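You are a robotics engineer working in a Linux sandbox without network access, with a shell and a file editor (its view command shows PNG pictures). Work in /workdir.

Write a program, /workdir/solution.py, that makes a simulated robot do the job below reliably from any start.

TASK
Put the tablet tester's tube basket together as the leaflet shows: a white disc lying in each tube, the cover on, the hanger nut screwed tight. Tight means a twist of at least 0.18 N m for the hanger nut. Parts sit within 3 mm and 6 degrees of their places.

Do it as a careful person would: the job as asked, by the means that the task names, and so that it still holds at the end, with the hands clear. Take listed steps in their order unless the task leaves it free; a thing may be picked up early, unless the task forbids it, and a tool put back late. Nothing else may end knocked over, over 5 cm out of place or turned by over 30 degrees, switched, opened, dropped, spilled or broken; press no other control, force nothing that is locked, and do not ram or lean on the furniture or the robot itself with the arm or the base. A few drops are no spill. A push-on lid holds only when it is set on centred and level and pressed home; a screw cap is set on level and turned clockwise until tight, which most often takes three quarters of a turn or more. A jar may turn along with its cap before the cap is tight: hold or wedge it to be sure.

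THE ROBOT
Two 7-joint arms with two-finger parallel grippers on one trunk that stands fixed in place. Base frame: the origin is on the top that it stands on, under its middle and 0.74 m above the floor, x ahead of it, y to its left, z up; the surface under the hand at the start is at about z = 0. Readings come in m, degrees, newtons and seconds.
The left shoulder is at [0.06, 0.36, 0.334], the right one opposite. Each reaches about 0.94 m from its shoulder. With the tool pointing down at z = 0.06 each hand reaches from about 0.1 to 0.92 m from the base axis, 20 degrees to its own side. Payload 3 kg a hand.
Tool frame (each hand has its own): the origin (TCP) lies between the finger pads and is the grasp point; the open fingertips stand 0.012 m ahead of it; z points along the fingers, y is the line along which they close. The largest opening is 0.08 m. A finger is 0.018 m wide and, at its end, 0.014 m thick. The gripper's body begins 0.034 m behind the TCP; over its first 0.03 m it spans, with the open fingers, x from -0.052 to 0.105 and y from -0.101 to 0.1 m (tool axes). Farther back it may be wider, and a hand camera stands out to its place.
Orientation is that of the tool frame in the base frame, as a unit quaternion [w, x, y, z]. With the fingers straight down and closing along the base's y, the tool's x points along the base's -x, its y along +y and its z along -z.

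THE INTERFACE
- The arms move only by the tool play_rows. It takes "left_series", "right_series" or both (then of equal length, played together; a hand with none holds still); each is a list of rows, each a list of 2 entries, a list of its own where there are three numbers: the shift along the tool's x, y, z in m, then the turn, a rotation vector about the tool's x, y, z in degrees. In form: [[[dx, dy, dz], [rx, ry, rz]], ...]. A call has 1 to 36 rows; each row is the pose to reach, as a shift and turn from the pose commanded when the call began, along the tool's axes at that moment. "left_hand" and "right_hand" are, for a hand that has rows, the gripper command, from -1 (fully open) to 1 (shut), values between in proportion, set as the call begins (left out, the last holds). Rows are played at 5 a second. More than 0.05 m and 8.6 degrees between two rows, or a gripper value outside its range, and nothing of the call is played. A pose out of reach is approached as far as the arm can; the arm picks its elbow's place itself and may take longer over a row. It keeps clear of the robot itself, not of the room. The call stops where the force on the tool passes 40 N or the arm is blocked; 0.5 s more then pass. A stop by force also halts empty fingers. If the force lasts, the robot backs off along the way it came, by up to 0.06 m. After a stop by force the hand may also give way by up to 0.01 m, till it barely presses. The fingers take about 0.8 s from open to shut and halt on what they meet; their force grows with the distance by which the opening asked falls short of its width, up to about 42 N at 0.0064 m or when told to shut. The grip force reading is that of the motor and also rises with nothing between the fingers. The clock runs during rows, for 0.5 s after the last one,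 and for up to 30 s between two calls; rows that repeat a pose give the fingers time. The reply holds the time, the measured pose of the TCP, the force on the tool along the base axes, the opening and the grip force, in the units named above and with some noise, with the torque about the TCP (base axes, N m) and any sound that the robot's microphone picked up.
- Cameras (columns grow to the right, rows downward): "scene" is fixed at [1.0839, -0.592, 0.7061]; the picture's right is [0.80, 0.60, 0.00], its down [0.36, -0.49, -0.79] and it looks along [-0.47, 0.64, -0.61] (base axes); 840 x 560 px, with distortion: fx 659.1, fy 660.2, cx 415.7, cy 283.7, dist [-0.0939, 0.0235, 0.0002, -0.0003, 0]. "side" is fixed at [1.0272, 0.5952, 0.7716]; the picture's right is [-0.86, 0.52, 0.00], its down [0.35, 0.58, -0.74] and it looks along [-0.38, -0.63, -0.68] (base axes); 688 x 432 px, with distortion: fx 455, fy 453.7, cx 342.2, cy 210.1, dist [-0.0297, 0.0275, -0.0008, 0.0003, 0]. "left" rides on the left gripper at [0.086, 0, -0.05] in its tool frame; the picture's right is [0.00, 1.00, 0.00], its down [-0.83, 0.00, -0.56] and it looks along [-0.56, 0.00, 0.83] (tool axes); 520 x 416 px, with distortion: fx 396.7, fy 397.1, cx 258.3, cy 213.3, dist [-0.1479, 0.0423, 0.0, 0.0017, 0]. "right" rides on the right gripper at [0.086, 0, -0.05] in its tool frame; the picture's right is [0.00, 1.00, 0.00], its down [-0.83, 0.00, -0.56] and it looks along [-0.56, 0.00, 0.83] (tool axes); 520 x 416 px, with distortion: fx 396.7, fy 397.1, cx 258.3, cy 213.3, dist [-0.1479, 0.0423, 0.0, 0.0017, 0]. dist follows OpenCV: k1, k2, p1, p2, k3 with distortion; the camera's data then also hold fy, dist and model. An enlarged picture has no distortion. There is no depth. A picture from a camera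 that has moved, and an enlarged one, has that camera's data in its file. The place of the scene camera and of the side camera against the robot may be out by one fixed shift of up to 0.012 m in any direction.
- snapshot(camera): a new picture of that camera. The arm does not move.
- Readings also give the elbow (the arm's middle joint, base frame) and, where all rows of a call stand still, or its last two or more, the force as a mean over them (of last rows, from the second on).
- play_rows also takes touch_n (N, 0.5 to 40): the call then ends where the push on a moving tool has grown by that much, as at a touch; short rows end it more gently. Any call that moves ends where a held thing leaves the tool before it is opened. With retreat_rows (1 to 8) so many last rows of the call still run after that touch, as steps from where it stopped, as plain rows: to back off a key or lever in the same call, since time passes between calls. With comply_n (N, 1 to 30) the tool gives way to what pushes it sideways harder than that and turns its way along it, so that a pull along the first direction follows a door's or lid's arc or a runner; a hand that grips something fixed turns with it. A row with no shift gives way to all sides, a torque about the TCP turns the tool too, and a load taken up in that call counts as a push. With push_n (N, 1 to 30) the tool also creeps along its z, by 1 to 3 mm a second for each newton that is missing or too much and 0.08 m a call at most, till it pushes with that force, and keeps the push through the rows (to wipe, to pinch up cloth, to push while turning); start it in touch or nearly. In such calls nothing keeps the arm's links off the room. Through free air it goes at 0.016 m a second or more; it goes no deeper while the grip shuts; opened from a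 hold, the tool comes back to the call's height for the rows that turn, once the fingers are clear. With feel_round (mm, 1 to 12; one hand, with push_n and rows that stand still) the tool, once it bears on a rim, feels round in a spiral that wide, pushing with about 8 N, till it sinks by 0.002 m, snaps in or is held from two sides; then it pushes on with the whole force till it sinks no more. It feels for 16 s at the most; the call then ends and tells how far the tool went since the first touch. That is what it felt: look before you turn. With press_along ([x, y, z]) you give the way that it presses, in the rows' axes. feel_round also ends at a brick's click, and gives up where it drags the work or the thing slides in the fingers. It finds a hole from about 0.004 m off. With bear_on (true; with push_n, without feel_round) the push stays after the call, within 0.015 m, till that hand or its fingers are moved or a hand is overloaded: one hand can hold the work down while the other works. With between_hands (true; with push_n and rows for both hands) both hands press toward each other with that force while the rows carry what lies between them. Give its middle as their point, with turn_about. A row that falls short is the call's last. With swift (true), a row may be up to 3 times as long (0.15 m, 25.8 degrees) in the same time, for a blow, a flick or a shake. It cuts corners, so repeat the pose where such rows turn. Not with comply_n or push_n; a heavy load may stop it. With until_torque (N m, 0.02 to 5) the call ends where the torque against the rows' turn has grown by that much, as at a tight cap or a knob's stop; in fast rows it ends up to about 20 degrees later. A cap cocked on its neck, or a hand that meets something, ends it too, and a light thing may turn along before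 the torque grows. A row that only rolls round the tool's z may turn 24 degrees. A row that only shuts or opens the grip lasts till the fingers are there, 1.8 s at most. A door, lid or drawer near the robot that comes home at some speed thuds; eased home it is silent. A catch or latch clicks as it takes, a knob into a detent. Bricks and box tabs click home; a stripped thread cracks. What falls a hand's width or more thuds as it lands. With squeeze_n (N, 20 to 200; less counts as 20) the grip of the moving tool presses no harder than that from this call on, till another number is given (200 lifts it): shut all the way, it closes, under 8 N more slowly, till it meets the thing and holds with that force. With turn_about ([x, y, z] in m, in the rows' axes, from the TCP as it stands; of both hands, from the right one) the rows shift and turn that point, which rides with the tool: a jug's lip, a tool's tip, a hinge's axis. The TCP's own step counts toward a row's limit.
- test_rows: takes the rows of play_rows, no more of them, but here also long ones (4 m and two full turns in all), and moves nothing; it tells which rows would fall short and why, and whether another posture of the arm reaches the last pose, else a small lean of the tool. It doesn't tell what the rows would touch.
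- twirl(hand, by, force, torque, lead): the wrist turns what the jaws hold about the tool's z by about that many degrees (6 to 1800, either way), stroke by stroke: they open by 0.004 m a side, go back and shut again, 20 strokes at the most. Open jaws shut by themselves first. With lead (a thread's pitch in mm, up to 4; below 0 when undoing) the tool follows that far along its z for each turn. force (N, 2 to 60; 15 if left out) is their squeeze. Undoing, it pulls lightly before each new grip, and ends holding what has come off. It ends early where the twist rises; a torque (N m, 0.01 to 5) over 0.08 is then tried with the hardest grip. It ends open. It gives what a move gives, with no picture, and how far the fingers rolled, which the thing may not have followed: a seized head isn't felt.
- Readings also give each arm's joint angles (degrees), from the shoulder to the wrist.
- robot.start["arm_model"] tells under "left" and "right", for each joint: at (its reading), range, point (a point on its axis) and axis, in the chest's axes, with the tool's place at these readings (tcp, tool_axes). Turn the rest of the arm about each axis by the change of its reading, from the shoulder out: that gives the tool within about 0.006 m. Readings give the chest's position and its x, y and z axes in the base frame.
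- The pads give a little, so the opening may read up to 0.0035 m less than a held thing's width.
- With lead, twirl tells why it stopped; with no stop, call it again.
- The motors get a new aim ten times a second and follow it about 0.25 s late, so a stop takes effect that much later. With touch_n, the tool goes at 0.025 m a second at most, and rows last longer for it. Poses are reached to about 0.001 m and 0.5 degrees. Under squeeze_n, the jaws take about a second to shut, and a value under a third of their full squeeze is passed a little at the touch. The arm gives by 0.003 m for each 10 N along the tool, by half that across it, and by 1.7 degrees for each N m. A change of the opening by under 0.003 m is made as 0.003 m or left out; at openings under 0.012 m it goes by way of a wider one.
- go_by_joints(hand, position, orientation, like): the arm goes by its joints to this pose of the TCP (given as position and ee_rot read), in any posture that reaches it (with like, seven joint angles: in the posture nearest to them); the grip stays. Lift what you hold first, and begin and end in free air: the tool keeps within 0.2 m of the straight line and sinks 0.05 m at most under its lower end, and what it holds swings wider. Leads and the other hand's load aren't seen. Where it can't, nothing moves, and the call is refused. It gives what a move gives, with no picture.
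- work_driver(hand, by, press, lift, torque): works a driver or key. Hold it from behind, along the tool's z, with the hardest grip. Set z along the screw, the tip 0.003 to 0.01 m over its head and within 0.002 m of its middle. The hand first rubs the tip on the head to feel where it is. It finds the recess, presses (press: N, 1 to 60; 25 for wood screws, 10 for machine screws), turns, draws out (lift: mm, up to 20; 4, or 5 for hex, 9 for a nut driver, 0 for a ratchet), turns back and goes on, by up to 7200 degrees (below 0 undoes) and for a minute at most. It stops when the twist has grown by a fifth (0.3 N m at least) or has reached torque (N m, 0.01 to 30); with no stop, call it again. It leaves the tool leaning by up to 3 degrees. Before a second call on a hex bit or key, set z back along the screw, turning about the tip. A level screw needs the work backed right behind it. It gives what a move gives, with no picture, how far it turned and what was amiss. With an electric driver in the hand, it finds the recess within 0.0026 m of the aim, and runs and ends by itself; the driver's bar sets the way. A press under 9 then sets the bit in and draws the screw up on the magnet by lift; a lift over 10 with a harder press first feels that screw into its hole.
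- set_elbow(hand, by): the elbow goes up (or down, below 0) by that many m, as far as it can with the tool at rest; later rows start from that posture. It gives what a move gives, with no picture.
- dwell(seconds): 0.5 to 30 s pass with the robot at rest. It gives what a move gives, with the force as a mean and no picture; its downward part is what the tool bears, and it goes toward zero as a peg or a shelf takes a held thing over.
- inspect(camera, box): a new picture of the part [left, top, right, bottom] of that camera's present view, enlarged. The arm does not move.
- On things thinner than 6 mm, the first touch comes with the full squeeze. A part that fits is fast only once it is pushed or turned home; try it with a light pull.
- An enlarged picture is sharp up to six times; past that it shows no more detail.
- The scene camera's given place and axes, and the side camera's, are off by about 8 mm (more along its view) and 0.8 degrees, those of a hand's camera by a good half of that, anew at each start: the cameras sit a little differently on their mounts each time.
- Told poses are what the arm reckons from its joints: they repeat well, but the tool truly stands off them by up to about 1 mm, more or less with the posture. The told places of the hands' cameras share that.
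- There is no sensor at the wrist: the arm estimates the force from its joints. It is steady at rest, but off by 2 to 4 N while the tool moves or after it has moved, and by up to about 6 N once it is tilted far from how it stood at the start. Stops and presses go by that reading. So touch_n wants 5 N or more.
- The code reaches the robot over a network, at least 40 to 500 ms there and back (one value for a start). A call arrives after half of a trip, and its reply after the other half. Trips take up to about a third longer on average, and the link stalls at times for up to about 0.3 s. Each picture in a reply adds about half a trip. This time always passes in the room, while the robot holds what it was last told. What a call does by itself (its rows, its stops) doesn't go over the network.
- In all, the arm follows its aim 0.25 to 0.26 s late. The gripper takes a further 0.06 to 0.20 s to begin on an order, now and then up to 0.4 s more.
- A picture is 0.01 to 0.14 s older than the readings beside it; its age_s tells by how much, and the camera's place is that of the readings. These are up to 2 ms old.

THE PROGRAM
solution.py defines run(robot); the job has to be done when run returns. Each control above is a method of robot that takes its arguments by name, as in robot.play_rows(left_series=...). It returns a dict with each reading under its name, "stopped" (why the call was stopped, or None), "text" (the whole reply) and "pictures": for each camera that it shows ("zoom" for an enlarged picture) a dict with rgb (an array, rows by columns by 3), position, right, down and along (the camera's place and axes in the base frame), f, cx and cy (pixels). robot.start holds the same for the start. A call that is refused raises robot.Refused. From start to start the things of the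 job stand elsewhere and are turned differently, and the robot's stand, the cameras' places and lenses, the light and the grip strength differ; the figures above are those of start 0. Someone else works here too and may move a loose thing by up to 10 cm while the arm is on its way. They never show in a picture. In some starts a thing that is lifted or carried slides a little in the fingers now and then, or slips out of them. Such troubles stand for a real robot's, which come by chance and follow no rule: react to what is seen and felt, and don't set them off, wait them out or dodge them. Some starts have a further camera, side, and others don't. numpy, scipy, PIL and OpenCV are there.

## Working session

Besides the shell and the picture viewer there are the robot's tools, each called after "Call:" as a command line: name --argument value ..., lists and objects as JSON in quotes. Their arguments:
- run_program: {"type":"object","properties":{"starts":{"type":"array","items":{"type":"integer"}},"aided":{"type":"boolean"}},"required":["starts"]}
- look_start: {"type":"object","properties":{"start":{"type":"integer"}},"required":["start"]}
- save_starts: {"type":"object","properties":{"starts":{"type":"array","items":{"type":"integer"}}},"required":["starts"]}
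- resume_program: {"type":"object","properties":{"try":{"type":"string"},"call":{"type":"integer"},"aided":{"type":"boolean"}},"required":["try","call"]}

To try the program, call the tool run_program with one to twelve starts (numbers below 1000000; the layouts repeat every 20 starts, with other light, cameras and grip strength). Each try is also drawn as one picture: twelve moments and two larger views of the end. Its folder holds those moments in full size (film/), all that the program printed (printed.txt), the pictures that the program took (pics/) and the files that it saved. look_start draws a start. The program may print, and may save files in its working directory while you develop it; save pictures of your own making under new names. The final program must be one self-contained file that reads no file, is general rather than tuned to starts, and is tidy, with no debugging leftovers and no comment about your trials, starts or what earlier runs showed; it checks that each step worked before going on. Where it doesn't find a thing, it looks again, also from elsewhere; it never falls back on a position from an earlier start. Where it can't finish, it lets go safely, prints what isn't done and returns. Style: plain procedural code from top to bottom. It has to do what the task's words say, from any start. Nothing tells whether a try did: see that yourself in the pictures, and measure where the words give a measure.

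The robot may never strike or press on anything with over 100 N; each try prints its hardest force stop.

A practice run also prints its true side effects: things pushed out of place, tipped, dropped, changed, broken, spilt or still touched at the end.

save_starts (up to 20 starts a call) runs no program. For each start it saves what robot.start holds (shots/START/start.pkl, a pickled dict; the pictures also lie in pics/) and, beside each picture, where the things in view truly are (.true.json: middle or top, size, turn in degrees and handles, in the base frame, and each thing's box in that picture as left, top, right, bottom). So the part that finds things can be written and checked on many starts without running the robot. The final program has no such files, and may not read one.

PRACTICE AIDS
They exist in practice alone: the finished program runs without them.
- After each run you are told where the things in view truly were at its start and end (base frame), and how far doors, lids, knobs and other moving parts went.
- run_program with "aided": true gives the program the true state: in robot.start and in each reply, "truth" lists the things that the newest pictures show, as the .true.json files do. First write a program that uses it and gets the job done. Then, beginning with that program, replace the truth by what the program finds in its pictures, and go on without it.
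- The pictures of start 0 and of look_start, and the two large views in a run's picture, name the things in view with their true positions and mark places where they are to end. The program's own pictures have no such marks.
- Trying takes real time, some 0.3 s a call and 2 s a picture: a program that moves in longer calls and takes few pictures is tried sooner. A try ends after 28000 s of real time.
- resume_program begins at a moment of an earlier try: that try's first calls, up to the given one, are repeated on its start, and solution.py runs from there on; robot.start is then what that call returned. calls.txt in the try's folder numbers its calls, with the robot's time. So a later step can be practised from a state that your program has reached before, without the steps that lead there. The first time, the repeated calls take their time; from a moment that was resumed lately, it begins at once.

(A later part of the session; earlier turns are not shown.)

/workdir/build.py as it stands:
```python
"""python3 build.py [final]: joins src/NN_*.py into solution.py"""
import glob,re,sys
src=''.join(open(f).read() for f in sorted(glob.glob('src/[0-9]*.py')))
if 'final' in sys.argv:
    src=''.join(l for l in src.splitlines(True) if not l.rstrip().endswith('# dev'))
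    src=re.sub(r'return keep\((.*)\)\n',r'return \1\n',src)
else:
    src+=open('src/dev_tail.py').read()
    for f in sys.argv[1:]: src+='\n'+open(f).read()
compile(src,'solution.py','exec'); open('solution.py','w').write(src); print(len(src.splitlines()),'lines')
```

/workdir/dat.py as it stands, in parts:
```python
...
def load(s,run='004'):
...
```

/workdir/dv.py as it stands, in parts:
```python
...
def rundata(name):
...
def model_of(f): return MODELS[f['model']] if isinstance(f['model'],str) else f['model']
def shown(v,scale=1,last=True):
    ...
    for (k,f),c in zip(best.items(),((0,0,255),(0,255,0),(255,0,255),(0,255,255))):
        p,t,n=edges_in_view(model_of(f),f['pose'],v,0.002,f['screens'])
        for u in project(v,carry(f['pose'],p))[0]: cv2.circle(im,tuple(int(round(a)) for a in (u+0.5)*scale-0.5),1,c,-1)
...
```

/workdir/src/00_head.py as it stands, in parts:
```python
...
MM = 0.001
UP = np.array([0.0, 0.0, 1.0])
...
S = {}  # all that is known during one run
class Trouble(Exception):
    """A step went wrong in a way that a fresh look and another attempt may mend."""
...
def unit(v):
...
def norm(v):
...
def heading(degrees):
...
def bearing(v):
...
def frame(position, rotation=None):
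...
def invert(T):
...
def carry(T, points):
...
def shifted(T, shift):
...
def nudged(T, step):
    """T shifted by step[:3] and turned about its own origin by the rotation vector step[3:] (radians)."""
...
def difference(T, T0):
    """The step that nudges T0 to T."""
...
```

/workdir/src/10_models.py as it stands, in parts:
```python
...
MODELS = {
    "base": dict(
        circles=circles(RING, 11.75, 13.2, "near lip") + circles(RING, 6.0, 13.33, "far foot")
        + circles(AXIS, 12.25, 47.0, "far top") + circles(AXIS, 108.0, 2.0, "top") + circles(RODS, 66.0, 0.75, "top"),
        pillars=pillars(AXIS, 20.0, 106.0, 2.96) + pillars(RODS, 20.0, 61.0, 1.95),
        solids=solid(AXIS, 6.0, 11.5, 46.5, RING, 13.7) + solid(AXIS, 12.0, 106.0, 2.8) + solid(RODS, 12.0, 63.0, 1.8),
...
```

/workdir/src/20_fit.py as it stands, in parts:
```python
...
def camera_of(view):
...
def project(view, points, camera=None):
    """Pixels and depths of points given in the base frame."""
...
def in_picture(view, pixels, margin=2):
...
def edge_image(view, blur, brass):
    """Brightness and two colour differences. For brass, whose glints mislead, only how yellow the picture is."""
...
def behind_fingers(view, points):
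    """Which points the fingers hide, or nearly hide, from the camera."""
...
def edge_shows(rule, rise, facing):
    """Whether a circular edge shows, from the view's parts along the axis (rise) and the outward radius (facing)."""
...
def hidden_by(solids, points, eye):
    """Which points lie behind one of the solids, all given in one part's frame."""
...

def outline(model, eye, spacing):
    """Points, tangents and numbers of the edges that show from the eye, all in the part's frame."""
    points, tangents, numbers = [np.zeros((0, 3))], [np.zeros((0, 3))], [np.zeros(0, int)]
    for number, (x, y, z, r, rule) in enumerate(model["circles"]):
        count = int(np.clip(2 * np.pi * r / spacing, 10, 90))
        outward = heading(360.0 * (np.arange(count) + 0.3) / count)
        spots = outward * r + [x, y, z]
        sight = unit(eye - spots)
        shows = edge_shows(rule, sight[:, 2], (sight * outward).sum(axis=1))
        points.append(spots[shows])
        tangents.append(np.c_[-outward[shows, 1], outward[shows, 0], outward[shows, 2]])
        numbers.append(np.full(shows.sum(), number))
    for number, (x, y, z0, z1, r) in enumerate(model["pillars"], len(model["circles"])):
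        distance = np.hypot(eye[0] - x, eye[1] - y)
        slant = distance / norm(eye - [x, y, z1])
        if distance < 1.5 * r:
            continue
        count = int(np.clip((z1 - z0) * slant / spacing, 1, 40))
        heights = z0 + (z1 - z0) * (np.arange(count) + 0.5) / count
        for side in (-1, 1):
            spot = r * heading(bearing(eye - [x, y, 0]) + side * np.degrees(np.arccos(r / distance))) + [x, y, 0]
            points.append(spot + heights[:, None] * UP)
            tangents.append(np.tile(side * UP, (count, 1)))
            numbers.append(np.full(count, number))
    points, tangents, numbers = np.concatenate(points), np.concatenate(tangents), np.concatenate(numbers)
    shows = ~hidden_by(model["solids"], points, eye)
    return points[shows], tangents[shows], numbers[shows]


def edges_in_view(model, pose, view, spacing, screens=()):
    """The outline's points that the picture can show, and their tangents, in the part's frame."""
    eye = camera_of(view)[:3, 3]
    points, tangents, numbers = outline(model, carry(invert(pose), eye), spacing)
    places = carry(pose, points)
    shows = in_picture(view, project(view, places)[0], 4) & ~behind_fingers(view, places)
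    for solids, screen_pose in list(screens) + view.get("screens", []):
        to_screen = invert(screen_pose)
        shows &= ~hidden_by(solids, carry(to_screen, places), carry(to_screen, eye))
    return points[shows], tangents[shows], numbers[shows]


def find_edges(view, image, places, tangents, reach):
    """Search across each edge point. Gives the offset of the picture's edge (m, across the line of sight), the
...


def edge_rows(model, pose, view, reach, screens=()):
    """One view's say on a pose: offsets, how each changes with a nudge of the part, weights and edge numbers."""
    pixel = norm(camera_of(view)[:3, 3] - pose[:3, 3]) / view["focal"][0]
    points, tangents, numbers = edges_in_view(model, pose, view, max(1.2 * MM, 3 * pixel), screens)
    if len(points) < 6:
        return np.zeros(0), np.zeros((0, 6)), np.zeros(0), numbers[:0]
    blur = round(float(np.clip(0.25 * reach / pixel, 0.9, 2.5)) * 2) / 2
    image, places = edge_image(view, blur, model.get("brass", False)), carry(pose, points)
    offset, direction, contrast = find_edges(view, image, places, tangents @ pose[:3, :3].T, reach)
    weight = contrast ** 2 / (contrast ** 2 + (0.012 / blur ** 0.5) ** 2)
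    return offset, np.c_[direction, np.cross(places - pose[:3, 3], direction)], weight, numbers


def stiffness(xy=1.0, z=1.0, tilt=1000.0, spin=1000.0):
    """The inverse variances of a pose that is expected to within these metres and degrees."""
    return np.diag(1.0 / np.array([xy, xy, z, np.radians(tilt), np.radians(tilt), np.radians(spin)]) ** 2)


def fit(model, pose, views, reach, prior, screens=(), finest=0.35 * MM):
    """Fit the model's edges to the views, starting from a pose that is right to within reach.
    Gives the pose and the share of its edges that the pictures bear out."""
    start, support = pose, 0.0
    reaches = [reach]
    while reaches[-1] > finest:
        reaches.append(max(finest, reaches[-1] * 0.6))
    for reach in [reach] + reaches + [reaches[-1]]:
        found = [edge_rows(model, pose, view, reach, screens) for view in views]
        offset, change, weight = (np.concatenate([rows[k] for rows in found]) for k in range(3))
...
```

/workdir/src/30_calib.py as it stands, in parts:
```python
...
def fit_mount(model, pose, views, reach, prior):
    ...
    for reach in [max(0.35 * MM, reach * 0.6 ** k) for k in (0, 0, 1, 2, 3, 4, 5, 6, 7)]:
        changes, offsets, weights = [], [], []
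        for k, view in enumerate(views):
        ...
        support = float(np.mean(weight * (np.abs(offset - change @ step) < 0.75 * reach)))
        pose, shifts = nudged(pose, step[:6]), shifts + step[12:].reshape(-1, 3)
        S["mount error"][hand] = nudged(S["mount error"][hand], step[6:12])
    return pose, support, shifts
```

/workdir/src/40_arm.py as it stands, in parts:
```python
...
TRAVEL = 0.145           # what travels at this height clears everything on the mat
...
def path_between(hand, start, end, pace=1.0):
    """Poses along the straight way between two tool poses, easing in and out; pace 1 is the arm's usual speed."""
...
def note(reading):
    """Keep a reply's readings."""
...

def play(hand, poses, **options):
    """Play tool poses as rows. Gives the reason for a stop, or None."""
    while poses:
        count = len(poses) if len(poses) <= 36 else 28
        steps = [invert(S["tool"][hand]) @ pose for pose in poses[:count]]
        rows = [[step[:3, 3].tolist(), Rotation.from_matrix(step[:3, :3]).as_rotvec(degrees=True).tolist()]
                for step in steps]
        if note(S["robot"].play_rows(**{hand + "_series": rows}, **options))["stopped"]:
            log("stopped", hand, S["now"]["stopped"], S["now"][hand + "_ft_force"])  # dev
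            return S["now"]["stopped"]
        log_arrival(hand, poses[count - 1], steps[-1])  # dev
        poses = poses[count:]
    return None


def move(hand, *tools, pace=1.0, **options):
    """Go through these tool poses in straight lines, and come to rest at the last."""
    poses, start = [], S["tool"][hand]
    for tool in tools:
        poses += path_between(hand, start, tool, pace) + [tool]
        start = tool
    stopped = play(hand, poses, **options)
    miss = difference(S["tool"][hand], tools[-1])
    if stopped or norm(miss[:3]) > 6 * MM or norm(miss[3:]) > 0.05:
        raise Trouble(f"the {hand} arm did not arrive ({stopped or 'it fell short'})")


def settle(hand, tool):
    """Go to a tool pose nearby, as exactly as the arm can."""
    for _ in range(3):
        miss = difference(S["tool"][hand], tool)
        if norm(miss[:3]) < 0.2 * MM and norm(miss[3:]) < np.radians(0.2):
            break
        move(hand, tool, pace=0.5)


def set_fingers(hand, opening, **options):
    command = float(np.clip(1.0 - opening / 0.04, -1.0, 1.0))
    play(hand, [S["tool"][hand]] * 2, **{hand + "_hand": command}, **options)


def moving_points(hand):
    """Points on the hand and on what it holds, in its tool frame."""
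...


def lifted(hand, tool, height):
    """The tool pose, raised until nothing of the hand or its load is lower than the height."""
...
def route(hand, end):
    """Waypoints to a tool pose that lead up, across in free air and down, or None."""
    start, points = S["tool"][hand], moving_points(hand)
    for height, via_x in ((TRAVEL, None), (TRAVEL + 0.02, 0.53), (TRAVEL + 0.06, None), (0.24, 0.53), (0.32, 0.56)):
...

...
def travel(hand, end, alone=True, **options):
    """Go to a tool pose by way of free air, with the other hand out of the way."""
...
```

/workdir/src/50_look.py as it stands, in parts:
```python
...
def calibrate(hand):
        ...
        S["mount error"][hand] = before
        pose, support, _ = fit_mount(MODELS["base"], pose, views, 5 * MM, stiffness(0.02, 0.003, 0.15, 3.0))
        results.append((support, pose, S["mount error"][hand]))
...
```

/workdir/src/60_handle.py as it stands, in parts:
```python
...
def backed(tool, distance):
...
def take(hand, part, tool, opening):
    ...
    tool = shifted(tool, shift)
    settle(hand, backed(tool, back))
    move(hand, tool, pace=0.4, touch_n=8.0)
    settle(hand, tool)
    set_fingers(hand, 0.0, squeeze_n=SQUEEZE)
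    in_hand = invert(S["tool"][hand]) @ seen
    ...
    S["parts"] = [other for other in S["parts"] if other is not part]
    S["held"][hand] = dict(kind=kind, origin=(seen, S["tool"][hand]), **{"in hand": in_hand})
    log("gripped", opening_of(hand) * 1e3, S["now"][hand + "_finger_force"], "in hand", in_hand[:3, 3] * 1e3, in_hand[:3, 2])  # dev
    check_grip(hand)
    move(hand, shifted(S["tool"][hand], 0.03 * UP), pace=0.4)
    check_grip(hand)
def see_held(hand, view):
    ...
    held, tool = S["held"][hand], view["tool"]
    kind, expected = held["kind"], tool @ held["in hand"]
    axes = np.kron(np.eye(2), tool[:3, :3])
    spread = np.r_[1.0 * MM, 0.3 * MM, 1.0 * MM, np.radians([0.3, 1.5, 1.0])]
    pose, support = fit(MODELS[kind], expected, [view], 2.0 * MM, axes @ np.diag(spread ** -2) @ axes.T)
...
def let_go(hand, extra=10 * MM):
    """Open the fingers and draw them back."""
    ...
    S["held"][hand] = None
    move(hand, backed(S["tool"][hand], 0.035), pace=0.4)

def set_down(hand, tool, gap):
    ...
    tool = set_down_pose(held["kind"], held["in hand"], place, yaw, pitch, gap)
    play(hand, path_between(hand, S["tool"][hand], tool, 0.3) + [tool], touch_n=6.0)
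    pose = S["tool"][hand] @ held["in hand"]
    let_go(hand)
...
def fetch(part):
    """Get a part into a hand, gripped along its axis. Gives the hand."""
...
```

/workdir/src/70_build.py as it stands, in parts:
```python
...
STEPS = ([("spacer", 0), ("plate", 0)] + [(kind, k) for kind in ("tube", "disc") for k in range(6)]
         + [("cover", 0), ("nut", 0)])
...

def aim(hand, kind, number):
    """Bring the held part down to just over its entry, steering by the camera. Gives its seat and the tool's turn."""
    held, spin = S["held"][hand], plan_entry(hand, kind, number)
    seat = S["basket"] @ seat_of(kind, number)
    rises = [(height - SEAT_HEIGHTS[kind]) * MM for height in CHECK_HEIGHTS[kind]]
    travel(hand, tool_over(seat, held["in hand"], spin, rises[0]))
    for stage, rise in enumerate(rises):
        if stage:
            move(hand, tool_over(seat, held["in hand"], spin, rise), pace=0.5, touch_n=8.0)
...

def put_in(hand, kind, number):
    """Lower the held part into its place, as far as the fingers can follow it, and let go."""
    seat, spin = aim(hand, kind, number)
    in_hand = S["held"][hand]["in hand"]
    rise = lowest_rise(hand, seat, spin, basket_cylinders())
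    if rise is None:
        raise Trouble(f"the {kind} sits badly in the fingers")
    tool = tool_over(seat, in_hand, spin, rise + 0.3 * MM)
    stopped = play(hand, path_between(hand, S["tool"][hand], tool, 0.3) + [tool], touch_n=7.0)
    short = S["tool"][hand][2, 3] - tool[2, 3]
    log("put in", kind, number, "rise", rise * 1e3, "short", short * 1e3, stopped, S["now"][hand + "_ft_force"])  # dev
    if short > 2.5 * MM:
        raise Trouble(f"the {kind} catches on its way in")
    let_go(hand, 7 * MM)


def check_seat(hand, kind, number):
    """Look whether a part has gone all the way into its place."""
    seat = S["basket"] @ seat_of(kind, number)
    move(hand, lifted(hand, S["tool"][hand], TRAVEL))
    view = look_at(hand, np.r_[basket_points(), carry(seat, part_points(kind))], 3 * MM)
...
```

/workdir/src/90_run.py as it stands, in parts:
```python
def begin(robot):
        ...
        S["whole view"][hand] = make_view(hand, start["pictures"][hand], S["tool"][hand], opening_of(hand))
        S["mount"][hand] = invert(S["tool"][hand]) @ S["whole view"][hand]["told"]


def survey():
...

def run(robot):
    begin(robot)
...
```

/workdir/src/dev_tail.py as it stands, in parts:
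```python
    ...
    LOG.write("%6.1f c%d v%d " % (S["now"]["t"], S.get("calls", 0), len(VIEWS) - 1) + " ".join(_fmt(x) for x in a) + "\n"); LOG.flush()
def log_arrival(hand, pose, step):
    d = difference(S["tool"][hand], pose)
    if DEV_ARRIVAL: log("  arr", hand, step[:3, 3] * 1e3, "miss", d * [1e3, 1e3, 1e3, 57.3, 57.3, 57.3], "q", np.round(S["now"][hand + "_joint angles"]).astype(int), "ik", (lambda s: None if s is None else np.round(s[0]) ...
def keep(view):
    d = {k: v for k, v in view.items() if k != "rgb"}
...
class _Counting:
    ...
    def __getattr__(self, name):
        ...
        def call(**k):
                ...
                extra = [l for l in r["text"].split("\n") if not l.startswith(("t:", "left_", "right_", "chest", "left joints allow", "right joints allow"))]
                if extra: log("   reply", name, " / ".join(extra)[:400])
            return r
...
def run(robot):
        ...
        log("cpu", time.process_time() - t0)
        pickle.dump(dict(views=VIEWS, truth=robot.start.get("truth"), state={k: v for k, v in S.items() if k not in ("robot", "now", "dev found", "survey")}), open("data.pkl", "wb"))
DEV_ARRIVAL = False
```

```bash
cd /workdir
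python3 - <<'EOF'
import re
p='src/40_arm.py'; s=open(p).read()
a=s.index('def play(hand'); b=s.index('def moving_points')
s=s[:a]+'''def play(hand, poses, **options):
    """Play tool poses as rows. Gives the reason for a stop, or None.
    Rows count from the commanded pose, which isn't told, and the tool comes to rest a little off it each time. So the
    commanded pose is reckoned along, and drawn part of the way towards each reading."""
    while poses:
        count = len(poses) if len(poses) <= 36 else 28
        steps = [invert(S["aim"][hand]) @ pose for pose in poses[:count]]
        rows = [[step[:3, 3].tolist(), Rotation.from_matrix(step[:3, :3]).as_rotvec(degrees=True).tolist()]
                for step in steps]
        stopped = note(S["robot"].play_rows(**{hand + "_series": rows}, **options))["stopped"]
        miss = difference(S["tool"][hand], poses[count - 1])
        arrived = not stopped and norm(miss[:3]) < 2.5 * MM and norm(miss[3:]) < 0.02
        S["aim"][hand] = nudged(poses[count - 1], 0.35 * miss) if arrived else S["tool"][hand]
        if stopped:
            log("stopped", hand, stopped[:90], S["now"][hand + "_ft_force"])  # dev
            return stopped
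        poses = poses[count:]
    return None


def move(hand, *tools, pace=1.0, **options):
    """Go through these tool poses in straight lines, and come to rest at the last."""
    poses, start = [], S["aim"][hand]
    for tool in tools:
        poses += path_between(hand, start, tool, pace) + [tool]
        start = tool
    stopped = play(hand, poses, **options)
    miss = difference(S["tool"][hand], tools[-1])
    if stopped or norm(miss[:3]) > 6 * MM or norm(miss[3:]) > 0.05:
        raise Trouble(f"the {hand} arm did not arrive ({stopped or 'it fell short'})")


def lower(hand, tool, force=7.0):
    """Go slowly to a tool pose below, but no farther than the first touch. Gives how much higher the tool stays."""
    play(hand, path_between(hand, S["aim"][hand], tool, 0.3) + [tool], touch_n=force)
    return S["tool"][hand][2, 3] - tool[2, 3]


def set_fingers(hand, opening, **options):
    command = float(np.clip(1.0 - opening / 0.04, -1.0, 1.0))
    play(hand, [S["aim"][hand]] * 2, **{hand + "_hand": command}, **options)


'''+s[b:]
s=s.replace('start, points = S["tool"][hand], moving_points(hand)','start, points = S["aim"][hand], moving_points(hand)')
open(p,'w').write(s)

p='src/60_handle.py'; s=open(p).read()
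s=s.replace('''    settle(hand, backed(tool, back))
    move(hand, tool, pace=0.4, touch_n=8.0)
    settle(hand, tool)
''','''    if norm(shift) > 0.7 * MM:
        move(hand, backed(tool, back))
    move(hand, tool, pace=0.4, touch_n=8.0)
''')
s=s.replace('''S["held"][hand] = dict(kind=kind, origin=(seen, S["tool"][hand]), **{"in hand": in_hand})''','''S["held"][hand] = {"kind": kind, "in hand": in_hand, "as gripped": in_hand}''')
s=s.replace('move(hand, shifted(S["tool"][hand], 0.03 * UP), pace=0.4)','move(hand, shifted(S["aim"][hand], 0.03 * UP), pace=0.4)')
s=s.replace('kind, expected = held["kind"], tool @ held["in hand"]','kind, expected = held["kind"], tool @ held["as gripped"]')
s=s.replace('move(hand, backed(S["tool"][hand], 0.035), pace=0.4)','move(hand, backed(S["aim"][hand], 0.035), pace=0.4)')
s=s.replace('''    play(hand, path_between(hand, S["tool"][hand], tool, 0.3) + [tool], touch_n=6.0)
''','''    lower(hand, tool, 6.0)
''')
open(p,'w').write(s)

p='src/70_build.py'; s=open(p).read()
s=s.replace('''            settle(hand, tool)
''','''            move(hand, tool, pace=0.5)
''')
a=s.index('def put_in'); b=s.index('def check_seat')
s=s[:a]+'''def put_in(hand, kind, number):
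    """Lower the held part into its place, as far as the fingers can follow it, and let go."""
    spin, heights = plan_entry(hand, kind, number), CHECK_HEIGHTS[kind]
    travel(hand, tool_over(S["basket"] @ seat_of(kind, number), S["held"][hand]["in hand"], spin, (heights[0] - SEAT_HEIGHTS[kind]) * MM))
    for attempt in range(4):
        seat, spin = aim(hand, kind, number, spin, heights)
        rise = lowest_rise(hand, seat, spin, basket_cylinders())
        if rise is None:
            raise Trouble(f"the {kind} sits badly in the fingers")
        short = lower(hand, tool_over(seat, S["held"][hand]["in hand"], spin, rise + 0.3 * MM))
        log("put in", kind, number, "attempt", attempt, "rise", rise * 1e3, "short", short * 1e3, S["now"][hand + "_ft_force"])  # dev
        if short < 1.8 * MM or kind == "nut":
            return
        heights = heights[-1:]
        move(hand, tool_over(seat, S["held"][hand]["in hand"], spin, (heights[0] - SEAT_HEIGHTS[kind]) * MM), pace=0.4)
    raise Trouble(f"the {kind} catches on its way in")


'''+s[b:]
s=s.replace('''def aim(hand, kind, number):''','''def aim(hand, kind, number, spin, heights):''')
s=s.replace('''    held, spin = S["held"][hand], plan_entry(hand, kind, number)
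    seat = S["basket"] @ seat_of(kind, number)
    rises = [(height - SEAT_HEIGHTS[kind]) * MM for height in CHECK_HEIGHTS[kind]]
    travel(hand, tool_over(seat, held["in hand"], spin, rises[0]))
    for stage, rise in enumerate(rises):
''','''    held, seat = S["held"][hand], None
    for stage, rise in enumerate((np.array(heights) - SEAT_HEIGHTS[kind]) * MM):
''')
s=s.replace('move(hand, lifted(hand, S["tool"][hand], TRAVEL))','move(hand, lifted(hand, S["aim"][hand], TRAVEL))')
open(p,'w').write(s)

p='src/90_run.py'; s=open(p).read()
s=s.replace('''        S["mount"][hand] = invert(S["tool"][hand]) @ S["whole view"][hand]["told"]
''','''        S["mount"][hand] = invert(S["tool"][hand]) @ S["whole view"][hand]["told"]
    S["aim"] = dict(S["tool"])
''')
a=s.index('def run(robot)')
s=s[:a]+'''def work():
    for kind, number in STEPS:
        if (kind, number) in S["fitted"]:
            continue
        checkpoint()  # dev
        part = max((part for part in S["parts"] if part["kind"] == kind), key=lambda part: part["support"])
        hand = fetch(part)
        put_in(hand, kind, number)
        if kind == "nut":
            checkpoint()  # dev
            return
        let_go(hand, 7 * MM)
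        check_seat(hand, kind, number)
        S["fitted"].append((kind, number))


def run(robot):
    begin(robot)
    survey()
    work()
'''
open(p,'w').write(s)

p='src/dev_tail.py'; s=open(p).read()
a=s.index('def log_arrival'); b=s.index('def keep')
s=s[:a]+'''CHECKPOINTS = {}
def checkpoint():
    CHECKPOINTS[S.get("calls", 0)] = pickle.dumps({k: v for k, v in S.items() if k not in ("robot", "dev found", "survey", "whole view", "now")} | {"now": {k: v for k, v in S["now"].items() if k != "pictures"}})
    log("CHECKPOINT", S.get("calls", 0), "fitted", len(S["fitted"]))
def restore(robot, run, call):
    d = pickle.load(open("/workdir/runs/%s/data.pkl" % run, "rb"))
    S.clear(); S.update(pickle.loads(d["checkpoints"][call])); S["robot"] = robot; S["whole view"] = d["state"]["whole view"]
'''+s[b:]
s=s.replace('pickle.dump(dict(views=VIEWS,','pickle.dump(dict(views=VIEWS, checkpoints=CHECKPOINTS,').replace('DEV_ARRIVAL = False\n','')
s=s.replace('" / ".join(extra)[:400]','" / ".join(extra)[:600]')
open(p,'w').write(s)
EOF
grep -n "settle\|log_arrival" src/[0-9]*.py; python3 build.py
```

```text
1580 lines
```

Call:
run_program --starts '[25]' --aided true

```text
start 25: the program ran to its end; ended at 194 s after 101 calls; force stops 0; side effects: wb tube4 is still touched; picture: runs/009_start25/film.png
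truly, at the start (base frame, m): basket base middle [0.579, -0.011, 0.063], turned 7.0 degrees; basket spacer middle [0.656, 0.009, 0.027], turned -165.0 degrees; basket guide plate middle [0.684, 0.175, 0.019], turned 138.0 degrees; basket tube middle [0.703, -0.26, 0.048], turned 16.0 degrees; basket disc middle [0.598, 0.356, 0.014], turned -89.0 degrees; basket tube middle [0.664, -0.116, 0.048], turned 90.0 degrees; basket disc middle [0.646, 0.08, 0.014], turned -53.0 degrees; basket tube middle [0.461, -0.031, 0.048], turned -18.0 degrees; basket disc middle [0.72, 0.3, 0.014], turned 145.0 degrees; basket tube middle [0.462, -0.32, 0.048], turned 98.0 degrees; basket disc middle [0.63, 0.27, 0.014], turned -86.0 degrees; basket tube middle [0.564, -0.106, 0.048], turned -62.0 degrees; basket disc middle [0.503, 0.082, 0.014], turned 101.0 degrees; basket tube middle [0.704, 0.043, 0.048], turned -136.0 degrees; basket disc middle [0.488, 0.38, 0.014], turned -146.0 degrees; basket cover middle [0.464, 0.267, 0.016], turned 67.0 degrees
truly, at the end (base frame, m): basket base middle [0.579, -0.011, 0.063], turned 7.0 degrees; basket spacer middle [0.579, -0.011, 0.04], turned -138.0 degrees; basket guide plate middle [0.579, -0.011, 0.068], turned 127.0 degrees; basket tube middle [0.703, -0.26, 0.048], turned 16.0 degrees; basket disc middle [0.598, 0.356, 0.014], turned -89.0 degrees; basket tube middle [0.664, -0.116, 0.048], turned 90.0 degrees; basket disc middle [0.646, 0.08, 0.014], turned -53.0 degrees; basket tube middle [0.461, -0.031, 0.048], turned -18.0 degrees; basket disc middle [0.72, 0.3, 0.014], turned 145.0 degrees; basket tube middle [0.61, -0.006, 0.177], turned 91.0 degrees; basket disc middle [0.63, 0.27, 0.014], turned -86.0 degrees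; basket tube middle [0.564, -0.106, 0.048], turned -62.0 degrees; basket disc middle [0.503, 0.082, 0.014], turned 101.0 degrees; basket tube middle [0.704, 0.043, 0.048], turned -136.0 degrees; basket disc middle [0.488, 0.38, 0.014], turned -146.0 degrees; basket cover middle [0.464, 0.267, 0.016], turned 67.0 degrees
^^^^
  File "solution.py", line 1424, in aim
    see_held(hand, view)
    ~~~~~~~~^^^^^^^^^^^^
  File "solution.py", line 1228, in see_held
    raise Trouble(f"the {kind} has slid in the fingers")
<run_path>.Trouble: the tube has slid in the fingers
```

```bash
cd /workdir; grep -v " found " runs/009_start25/log.txt | cut -c1-170 | grep -v "^  " | tail -12; python3 dv.py 009_start25 36 37
```

```text
 158.3 c83 v32 aim plate 0 63.00 miss [-0.62 0.06 0.53 0.09 0.05 -0.02] yaw -55.92
 163.1 c85 v32 put in plate 0 attempt 0 rise 5.00 short 0.31 [0.60 -0.60 -0.20]
 167.3 c89 v33 check plate 0 0.88 [0.05 0.03 0.37 -0.15 -0.07 0.01] true-est [-0.82 -0.73 -0.70] true tilt 0
 167.3 c89 v33 CHECKPOINT 89 fitted 2
 180.1 c94 v35 measure right tube 0.91 [462.13 -319.49 8.97] tilt 0.02 moved [0.14 0.07 0.04] true-est [-0.14 -0.53 0.28] true tilt 0
 182.9 c96 v36 take right tube 0.93 shift [0.25 0.01 -0.06] angles [60.00 0.02 0.00] open 39.80
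 186.3 c98 v36 gripped 24.80 22.10 in hand [-0.63 0.16 81.99] [0.00 -0.00 -1.00]
 193.6 c101 v37 held tube 0.38 change [-0.12 0.16 -0.32 0.19 -0.52 0.02]
 193.6 c101 v37 Traceback (most recent call last):
<run_path>.Trouble: the tube has slid in the fingers

 193.6 c101 v37 cpu 9.55
```

View /workdir/v/a.png

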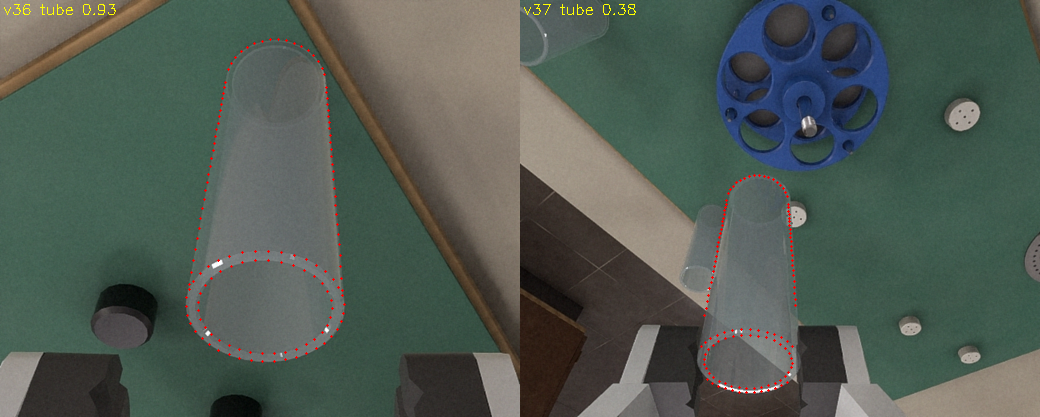

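```bash
cd /workdir && cat > t13.py <<'EOF'
from dv import *
V,T=rundata('009_start25'); v=V[37]
im=shown(v,3)[480:1230,480:960]; raw=cv2.resize(v['rgb'][...,::-1],None,fx=3,fy=3,interpolation=cv2.INTER_CUBIC)[480:1230,480:960]
cv2.imwrite('v/a.png',np.hstack([im,np.clip(raw*1.7,0,255).astype(np.uint8)]))
f=v['fits'][0]
o,c,w,n=edge_rows(MODELS['tube'],f['pose'],v,0.00035)
for k in np.unique(n): print(k,(n==k).sum(),w[n==k].mean().round(2),np.abs(o[n==k]).mean()*1e3)
o,c,w,n=edge_rows(MODELS['tube'],f['pose'],v,0.001)
for k in np.unique(n): print(k,(n==k).sum(),w[n==k].mean().round(2),np.median(o[n==k])*1e3)
print(v['focal'],S['white'])
EOF
python3 t13.py
```

```text
0 42 0.93 0.08098889001907553
1 53 0.75 0.2203409626581307
2 27 0.75 0.4963311812121637
4 67 0.63 0.51256813306244
0 42 0.93 -0.054917674634542835
1 53 0.89 -0.01670195949528947
2 27 0.96 -0.4572996223844809
4 67 0.95 0.061353429553119725
[369.9 369.9] {'left': array([167., 149., 133.]), 'right': array([166., 153., 138.])}
```

View /workdir/v/a.png

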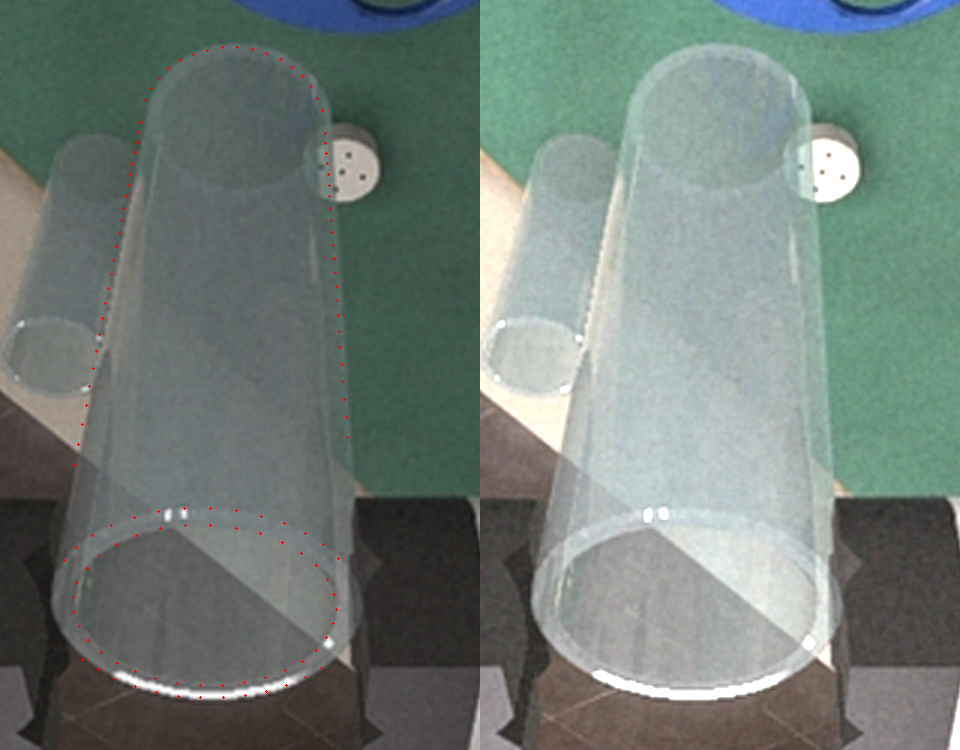

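```bash
cd /workdir && python3 - <<'EOF'
p='src/20_fit.py'; s=open(p).read()
a=s.index('def outline'); b=s.index('def find_edges')
s=s[:a]+'''def outline(model, eye, spacing):
    """Points and tangents of the edges that show from the eye, all in the part's frame."""
    points, tangents = [np.zeros((0, 3))], [np.zeros((0, 3))]
    for x, y, z, r, rule in model["circles"]:
        count = int(np.clip(2 * np.pi * r / spacing, 10, 90))
        outward = heading(360.0 * (np.arange(count) + 0.3) / count)
        spots = outward * r + [x, y, z]
        sight = unit(eye - spots)
        shows = edge_shows(rule, sight[:, 2], (sight * outward).sum(axis=1))
        points.append(spots[shows])
        tangents.append(np.c_[-outward[shows, 1], outward[shows, 0], outward[shows, 2]])
    for x, y, z0, z1, r in model["pillars"]:
        distance = np.hypot(eye[0] - x, eye[1] - y)
        if distance < 1.5 * r:
            continue
        count = int(np.clip((z1 - z0) * distance / norm(eye - [x, y, z1]) / spacing, 1, 40))
        heights = z0 + (z1 - z0) * (np.arange(count) + 0.5) / count
        for side in (-1, 1):
            spot = r * heading(bearing(eye - [x, y, 0]) + side * np.degrees(np.arccos(r / distance))) + [x, y, 0]
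            points.append(spot + heights[:, None] * UP)
            tangents.append(np.tile(side * UP, (count, 1)))
    points, tangents = np.concatenate(points), np.concatenate(tangents)
    shows = ~hidden_by(model["solids"], points, eye)
    return points[shows], tangents[shows]


def edges_in_view(model, pose, view, spacing, screens=()):
    """The outline's points that the picture can show, and their tangents, in the part's frame."""
    eye = camera_of(view)[:3, 3]
    points, tangents = outline(model, carry(invert(pose), eye), spacing)
    places = carry(pose, points)
    shows = in_picture(view, project(view, places)[0], 4) & ~behind_fingers(view, places)
    for solids, screen_pose in screens:
        to_screen = invert(screen_pose)
        shows &= ~hidden_by(solids, carry(to_screen, places), carry(to_screen, eye))
    return points[shows], tangents[shows]


'''+s[b:]
a=s.index('def edge_rows'); b=s.index('def stiffness')
s=s[:a]+'''def edge_rows(model, pose, view, reach, screens=()):
    """One view's say on a pose: the edges' offsets, how each changes with a nudge of the part, their weights, and how
    far from the model each may lie and still count as borne out."""
    pixel = norm(camera_of(view)[:3, 3] - pose[:3, 3]) / view["focal"][0]
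    points, tangents = edges_in_view(model, pose, view, max(1.2 * MM, 3 * pixel), screens)
    if len(points) < 6:
        return np.zeros(0), np.zeros((0, 6)), np.zeros(0), np.zeros(0)
    blur = round(float(np.clip(0.25 * reach / pixel, 0.9, 2.5)) * 2) / 2
    image, places = edge_image(view, blur, model.get("brass", False)), carry(pose, points)
    offset, direction, contrast = find_edges(view, image, places, tangents @ pose[:3, :3].T, reach)
    weight = contrast ** 2 / (contrast ** 2 + (0.012 / blur ** 0.5) ** 2)
    change = np.c_[direction, np.cross(places - pose[:3, 3], direction)]
    return offset, change, weight, np.full(len(offset), 0.75 * max(reach, 0.9 * pixel))


def robust_step(offset, change, weight, leeway, belief, drift):
    """The step that best explains the offsets, with little regard for those that disagree with the rest.
    Also gives the share of the edges that agree with it."""
    step, spread = np.zeros(len(drift)), 0.6 * leeway
    for width in (2.0, 1.0, 0.7, 0.7):
        w = weight / (1 + ((offset - change @ step) / (width * spread)) ** 2) ** 2 / (3 * spread) ** 2
        step = np.linalg.solve(change.T @ (w[:, None] * change) + belief, change.T @ (w * offset) - belief @ drift)
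    return step, float(np.mean(weight * (np.abs(offset - change @ step) < leeway)))


'''+s[b:]
a=s.index('        found = [edge_rows(model, pose, view, reach, screens)')
s=s[:a]+'''        rows = [np.concatenate(part) for part in zip(*(edge_rows(model, pose, view, reach, screens) for view in views))]
        if len(rows[0]) < 8:
            return pose, 0.0
        step, support = robust_step(*rows, prior, difference(pose, start))
        pose = nudged(pose, step)
    return pose, support
'''
open(p,'w').write(s)

p='src/30_calib.py'; s=open(p).read()
a=s.index('        changes, offsets, weights = [], [], []'); b=s.index('        pose, shifts = nudged(pose, step[:6])')
s=s[:a]+'''        rows = []
        for k, view in enumerate(views):
            seen, told = shifted(pose, shifts[k]), view["told"][:3, :3]
            offset, change, weight, leeway = edge_rows(model, seen, view, reach)
            lever = change[:, 3:] + np.cross(seen[:3, 3] - camera_of(view)[:3, 3], change[:, :3])
            own = np.zeros((len(offset), 3 * count))
            own[:, 3 * k:3 * k + 3] = change[:, :3]
            rows.append((offset, np.c_[change, -change[:, :3] @ told, -lever @ told, own], weight, leeway))
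        belief = np.diag(np.r_[np.diag(prior), np.diag(stiffness(5 * MM, 5 * MM, 0.6, 0.6)),
                               np.full(3 * count, (0.25 * MM) ** -2)])
        drift = np.r_[difference(pose, start), difference(S["mount error"][hand], np.eye(4)), shifts.ravel()]
        step, support = robust_step(*(np.concatenate(part) for part in zip(*rows)), belief, drift)
'''+s[b:]
s=s.replace('    return pose, support, shifts','    return pose, support')
open(p,'w').write(s)
p='src/50_look.py'; s=open(p).read()
s=s.replace('pose, support, _ = fit_mount','pose, support = fit_mount')
open(p,'w').write(s)
p='src/60_handle.py'; s=open(p).read()
s=s.replace('spread = np.r_[1.0 * MM, 0.3 * MM, 1.0 * MM, np.radians([0.3, 1.5, 1.0])]','spread = np.r_[1.0 * MM, 0.7 * MM, 1.0 * MM, np.radians([0.7, 1.5, 1.0])]')
open(p,'w').write(s)
EOF
sed -i 's/p,t,n=edges_in_view/p,t=edges_in_view/' dv.py; grep -n "edges_in_view\|edge_rows" vis.py t9.py; sed -i 's/p,t,n=edges_in_view/p,t=edges_in_view/' vis.py t9.py; python3 build.py; cat > t13.py <<'EOF'
from dv import *
V,T=rundata('009_start25')
for v in V[22:]:
  for f in v['fits']:
    if f['views'][-1]!=v['number']: continue
    prior=f['prior']
    if v['number']==37 and f['model']=='tube':
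        axes=np.kron(np.eye(2),v['tool'][:3,:3]); prior=axes@np.diag(np.r_[1e-3,.7e-3,1e-3,np.radians([.7,1.5,1])]**-2)@axes.T
    p,s=fit(model_of(f),f['start'],[V[k] for k in f['views']],f['reach'],prior,f['screens'],f['finest'])
    if f['support']>0.3: print(v['number'],f['model'] if isinstance(f['model'],str) else 'basket','%.2f -> %.2f'%(f['support'],s),np.round(difference(p,f['pose'])*[1e3,1e3,1e3,57,57,57],2))
EOF
python3 t13.py | tail -8
```

```text
vis.py:21:    p,t,n=G['edges_in_view'](model,pose,view,0.001,screens)
1572 lines
31 basket 0.79 -> 0.85 [ 0.01 -0.01 -0.05  0.   -0.   -0.01]
32 plate 0.85 -> 0.85 [0. 0. 0. 0. 0. 0.]
32 basket 0.83 -> 0.85 [ 0.   -0.01 -0.01  0.   -0.    0.  ]
33 plate 0.88 -> 0.88 [ 0.  0.  0.  0.  0. -0.]
35 tube 0.92 -> 0.92 [0. 0. 0. 0. 0. 0.]
35 tube 0.91 -> 0.91 [ 0.  0.  0. -0.  0.  0.]
36 tube 0.93 -> 0.93 [ 0.  0.  0. -0.  0.  0.]
37 tube 0.38 -> 0.82 [-1.13  0.03  0.05  0.05  0.64  0.03]
```

Call:
run_program --starts '[25]' --aided true

```text
start 25: the program ran to its end; ended at 315 s after 177 calls; force stops 0; side effects: wb tube2 is still touched; picture: runs/010_start25/film.png
truly, at the start (base frame, m): basket base middle [0.579, -0.011, 0.063], turned 7.0 degrees; basket spacer middle [0.656, 0.009, 0.027], turned -165.0 degrees; basket guide plate middle [0.684, 0.175, 0.019], turned 138.0 degrees; basket tube middle [0.703, -0.26, 0.048], turned 16.0 degrees; basket disc middle [0.598, 0.356, 0.014], turned -89.0 degrees; basket tube middle [0.664, -0.116, 0.048], turned 90.0 degrees; basket disc middle [0.646, 0.08, 0.014], turned -53.0 degrees; basket tube middle [0.461, -0.031, 0.048], turned -18.0 degrees; basket disc middle [0.72, 0.3, 0.014], turned 145.0 degrees; basket tube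 middle [0.462, -0.32, 0.048], turned 98.0 degrees; basket disc middle [0.63, 0.27, 0.014], turned -86.0 degrees; basket tube middle [0.564, -0.106, 0.048], turned -62.0 degrees; basket disc middle [0.503, 0.082, 0.014], turned 101.0 degrees; basket tube middle [0.704, 0.043, 0.048], turned -136.0 degrees; basket disc middle [0.488, 0.38, 0.014], turned -146.0 degrees; basket cover middle [0.464, 0.267, 0.016], turned 67.0 degrees
truly, at the end (base frame, m): basket base middle [0.579, -0.009, 0.063], turned 5.0 degrees; basket spacer middle [0.579, -0.009, 0.04], turned -153.0 degrees; basket guide plate middle [0.579, -0.009, 0.068], turned 125.0 degrees; basket tube middle [0.703, -0.26, 0.048], turned 16.0 degrees; basket disc middle [0.598, 0.356, 0.014], turned -89.0 degrees; basket tube middle [0.562, 0.018, 0.108], turned 141.0 degrees; basket disc middle [0.646, 0.08, 0.014], turned -53.0 degrees; basket tube middle [0.461, -0.031, 0.048], turned -18.0 degrees; basket disc middle [0.72, 0.3, 0.014], turned 145.0 degrees; basket tube middle [0.61, -0.006, 0.054], turned 118.0 degrees; basket disc middle [0.63, 0.27, 0.014], turned -86.0 degrees; basket tube middle [0.592, 0.019, 0.054], turned -56.0 degrees; basket disc middle [0.503, 0.082, 0.014], turned 101.0 degrees; basket tube middle [0.704, 0.043, 0.048], turned -136.0 degrees; basket disc middle [0.488, 0.38, 0.014], turned -146.0 degrees; basket cover middle [0.464, 0.267, 0.016], turned 67.0 degrees
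^^^^
  File "solution.py", line 1416, in aim
    see_held(hand, view)
    ~~~~~~~~^^^^^^^^^^^^
  File "solution.py", line 1220, in see_held
    raise Trouble(f"the {kind} has slid in the fingers")
<run_path>.Trouble: the tube has slid in the fingers
```

```bash
cd /workdir; grep -v " found " runs/010_start25/log.txt | cut -c1-170 | grep -v "^  " | tail -50 | cut -c8-; python3 dv.py 010_start25 52 53 54 55
```

```text
c138 v47 put in tube 1 attempt 1 rise 0.00 short 4.20 [-0.70 -1.10 0.40]
c140 v48 held tube 0.85 change [0.87 1.07 -0.38 -0.52 0.19 0.00]
c140 v48 basket 0.71 change [0.28 0.21 0.22 0.01 0.01 -0.53]
c140 v48 seat 0.71 change [0.01 0.06 0.03 0.00 0.01 -0.12]
c140 v48 aim tube 1 54.00 miss [-0.55 0.26 -0.02 -0.06 0.09 0.90] yaw 111.74
c142 v48 put in tube 1 attempt 2 rise 0.00 short -0.01 [-0.50 -1.60 0.20]
c146 v49 check tube 1 0.75 [0.41 0.22 0.03 -0.16 0.11 0.00] true-est [-0.07 -0.44 0.05] true tilt 0
c146 v49 CHECKPOINT 146 fitted 4
c150 v51 measure right tube 0.91 [663.99 -115.06 9.06] tilt 0.04 moved [0.69 0.43 -0.02] true-est [-0.01 -0.92 0.19] true tilt 0
c152 v52 take right tube 0.94 shift [0.34 -0.27 -0.03] angles [105.00 -0.04 0.01] open 39.80
c154 v52 gripped 24.50 22.60 in hand [-0.13 -0.08 82.96] [0.00 0.00 -1.00]
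c157 v53 held tube 0.87 change [0.23 1.18 -0.32 -0.65 -0.04 -0.00]
c157 v53 basket 0.71 change [0.02 0.94 -0.03 -0.01 -0.01 -0.63]
c157 v53 seat 0.70 change [0.04 -0.00 -0.00 -0.00 0.00 -0.15]
c157 v53 aim tube 2 122.00 miss [-0.71 -0.50 -0.50 -0.50 0.31 0.70] yaw 156.08
c160 v54 held tube 0.85 change [0.28 1.19 -0.40 -0.68 -0.07 -0.00]
c160 v54 basket 0.72 change [0.27 -0.20 0.12 -0.01 -0.01 -0.06]
c160 v54 seat 0.71 change [0.03 -0.03 0.00 -0.00 0.00 -0.09]
c160 v54 aim tube 2 84.00 miss [0.23 1.00 -0.79 -0.10 0.08 0.19] yaw 156.08
c163 v55 held tube 0.86 change [0.37 1.16 -0.53 -0.60 -0.09 -0.00]
c163 v55 basket 0.69 change [-0.21 -0.06 0.21 -0.01 -0.01 -0.04]
c163 v55 seat 0.68 change [-0.01 -0.03 0.00 0.00 0.00 -0.02]
c163 v55 aim tube 2 54.00 miss [0.92 1.79 -0.21 0.25 -0.02 -0.23] yaw 156.11
c165 v56 held tube 0.84 change [0.38 1.15 -0.55 -0.61 -0.13 -0.00]
c165 v56 basket 0.71 change [0.09 0.00 -0.01 -0.01 -0.01 -0.00]
c165 v56 seat 0.69 change [-0.01 -0.02 -0.00 0.00 0.00 -0.03]
c165 v56 aim tube 2 54.00 miss [0.95 1.79 -0.19 0.25 0.02 -0.22] yaw 156.10
c167 v57 held tube 0.84 change [0.34 1.16 -0.45 -0.63 -0.06 -0.00]
c167 v57 basket 0.69 change [-0.11 -0.02 -0.03 -0.01 -0.01 0.00]
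c167 v57 seat 0.68 change [0.00 -0.02 -0.00 0.00 0.00 -0.03]
c167 v57 aim tube 2 54.00 miss [0.91 1.83 -0.25 0.22 -0.04 -0.21] yaw 156.09
c169 v57    reply play_rows stopped in row 7 (right hand): the force on the tool changed by as much as was asked; the commanded pose now lies on the row's line, as
c169 v57 stopped right stopped in row 7 (right hand): the force on the tool changed by as much as was asked; the  [0.20 -1.20 0.90]
c169 v57 put in tube 2 attempt 0 rise 0.00 short 5.23 [0.20 -1.20 0.90]
c171 v58 held tube 0.82 change [0.12 1.25 -0.54 -0.67 -0.28 -0.01]
c171 v58 basket 0.69 change [0.00 0.33 -0.39 0.01 -0.01 -0.23]
c171 v58 seat 0.67 change [0.01 0.05 0.01 -0.00 0.00 0.03]
c171 v58 aim tube 2 54.00 miss [0.07 0.45 -0.13 -0.05 0.35 0.29] yaw 155.93
c173 v58    reply play_rows stopped in row 2 (right hand): the force on the tool changed by as much as was asked; the commanded pose now lies on the row's line, as
c173 v58 stopped right stopped in row 2 (right hand): the force on the tool changed by as much as was asked; the  [-0.10 -2.30 -0.80]
c173 v58 put in tube 2 attempt 1 rise 0.00 short 45.20 [-0.10 -2.30 -0.80]
c175 v59 held tube 0.43 change [-0.26 0.25 -0.36 0.27 0.05 0.00]
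c175 v59 basket 0.69 change [-0.72 0.17 0.05 0.03 0.03 -0.59]
c175 v59 seat 0.68 change [-0.02 0.10 0.03 -0.00 0.01 0.23]
c175 v59 aim tube 2 54.00 miss [1.42 2.65 0.25 0.55 -0.96 0.33] yaw 155.53
c177 v60 held tube 0.38 change [-0.20 0.26 -0.23 0.04 -0.22 0.00]
c177 v60 Traceback (most recent call last):
th>.Trouble: the tube has slid in the fingers

c177 v60 cpu 11.41
```

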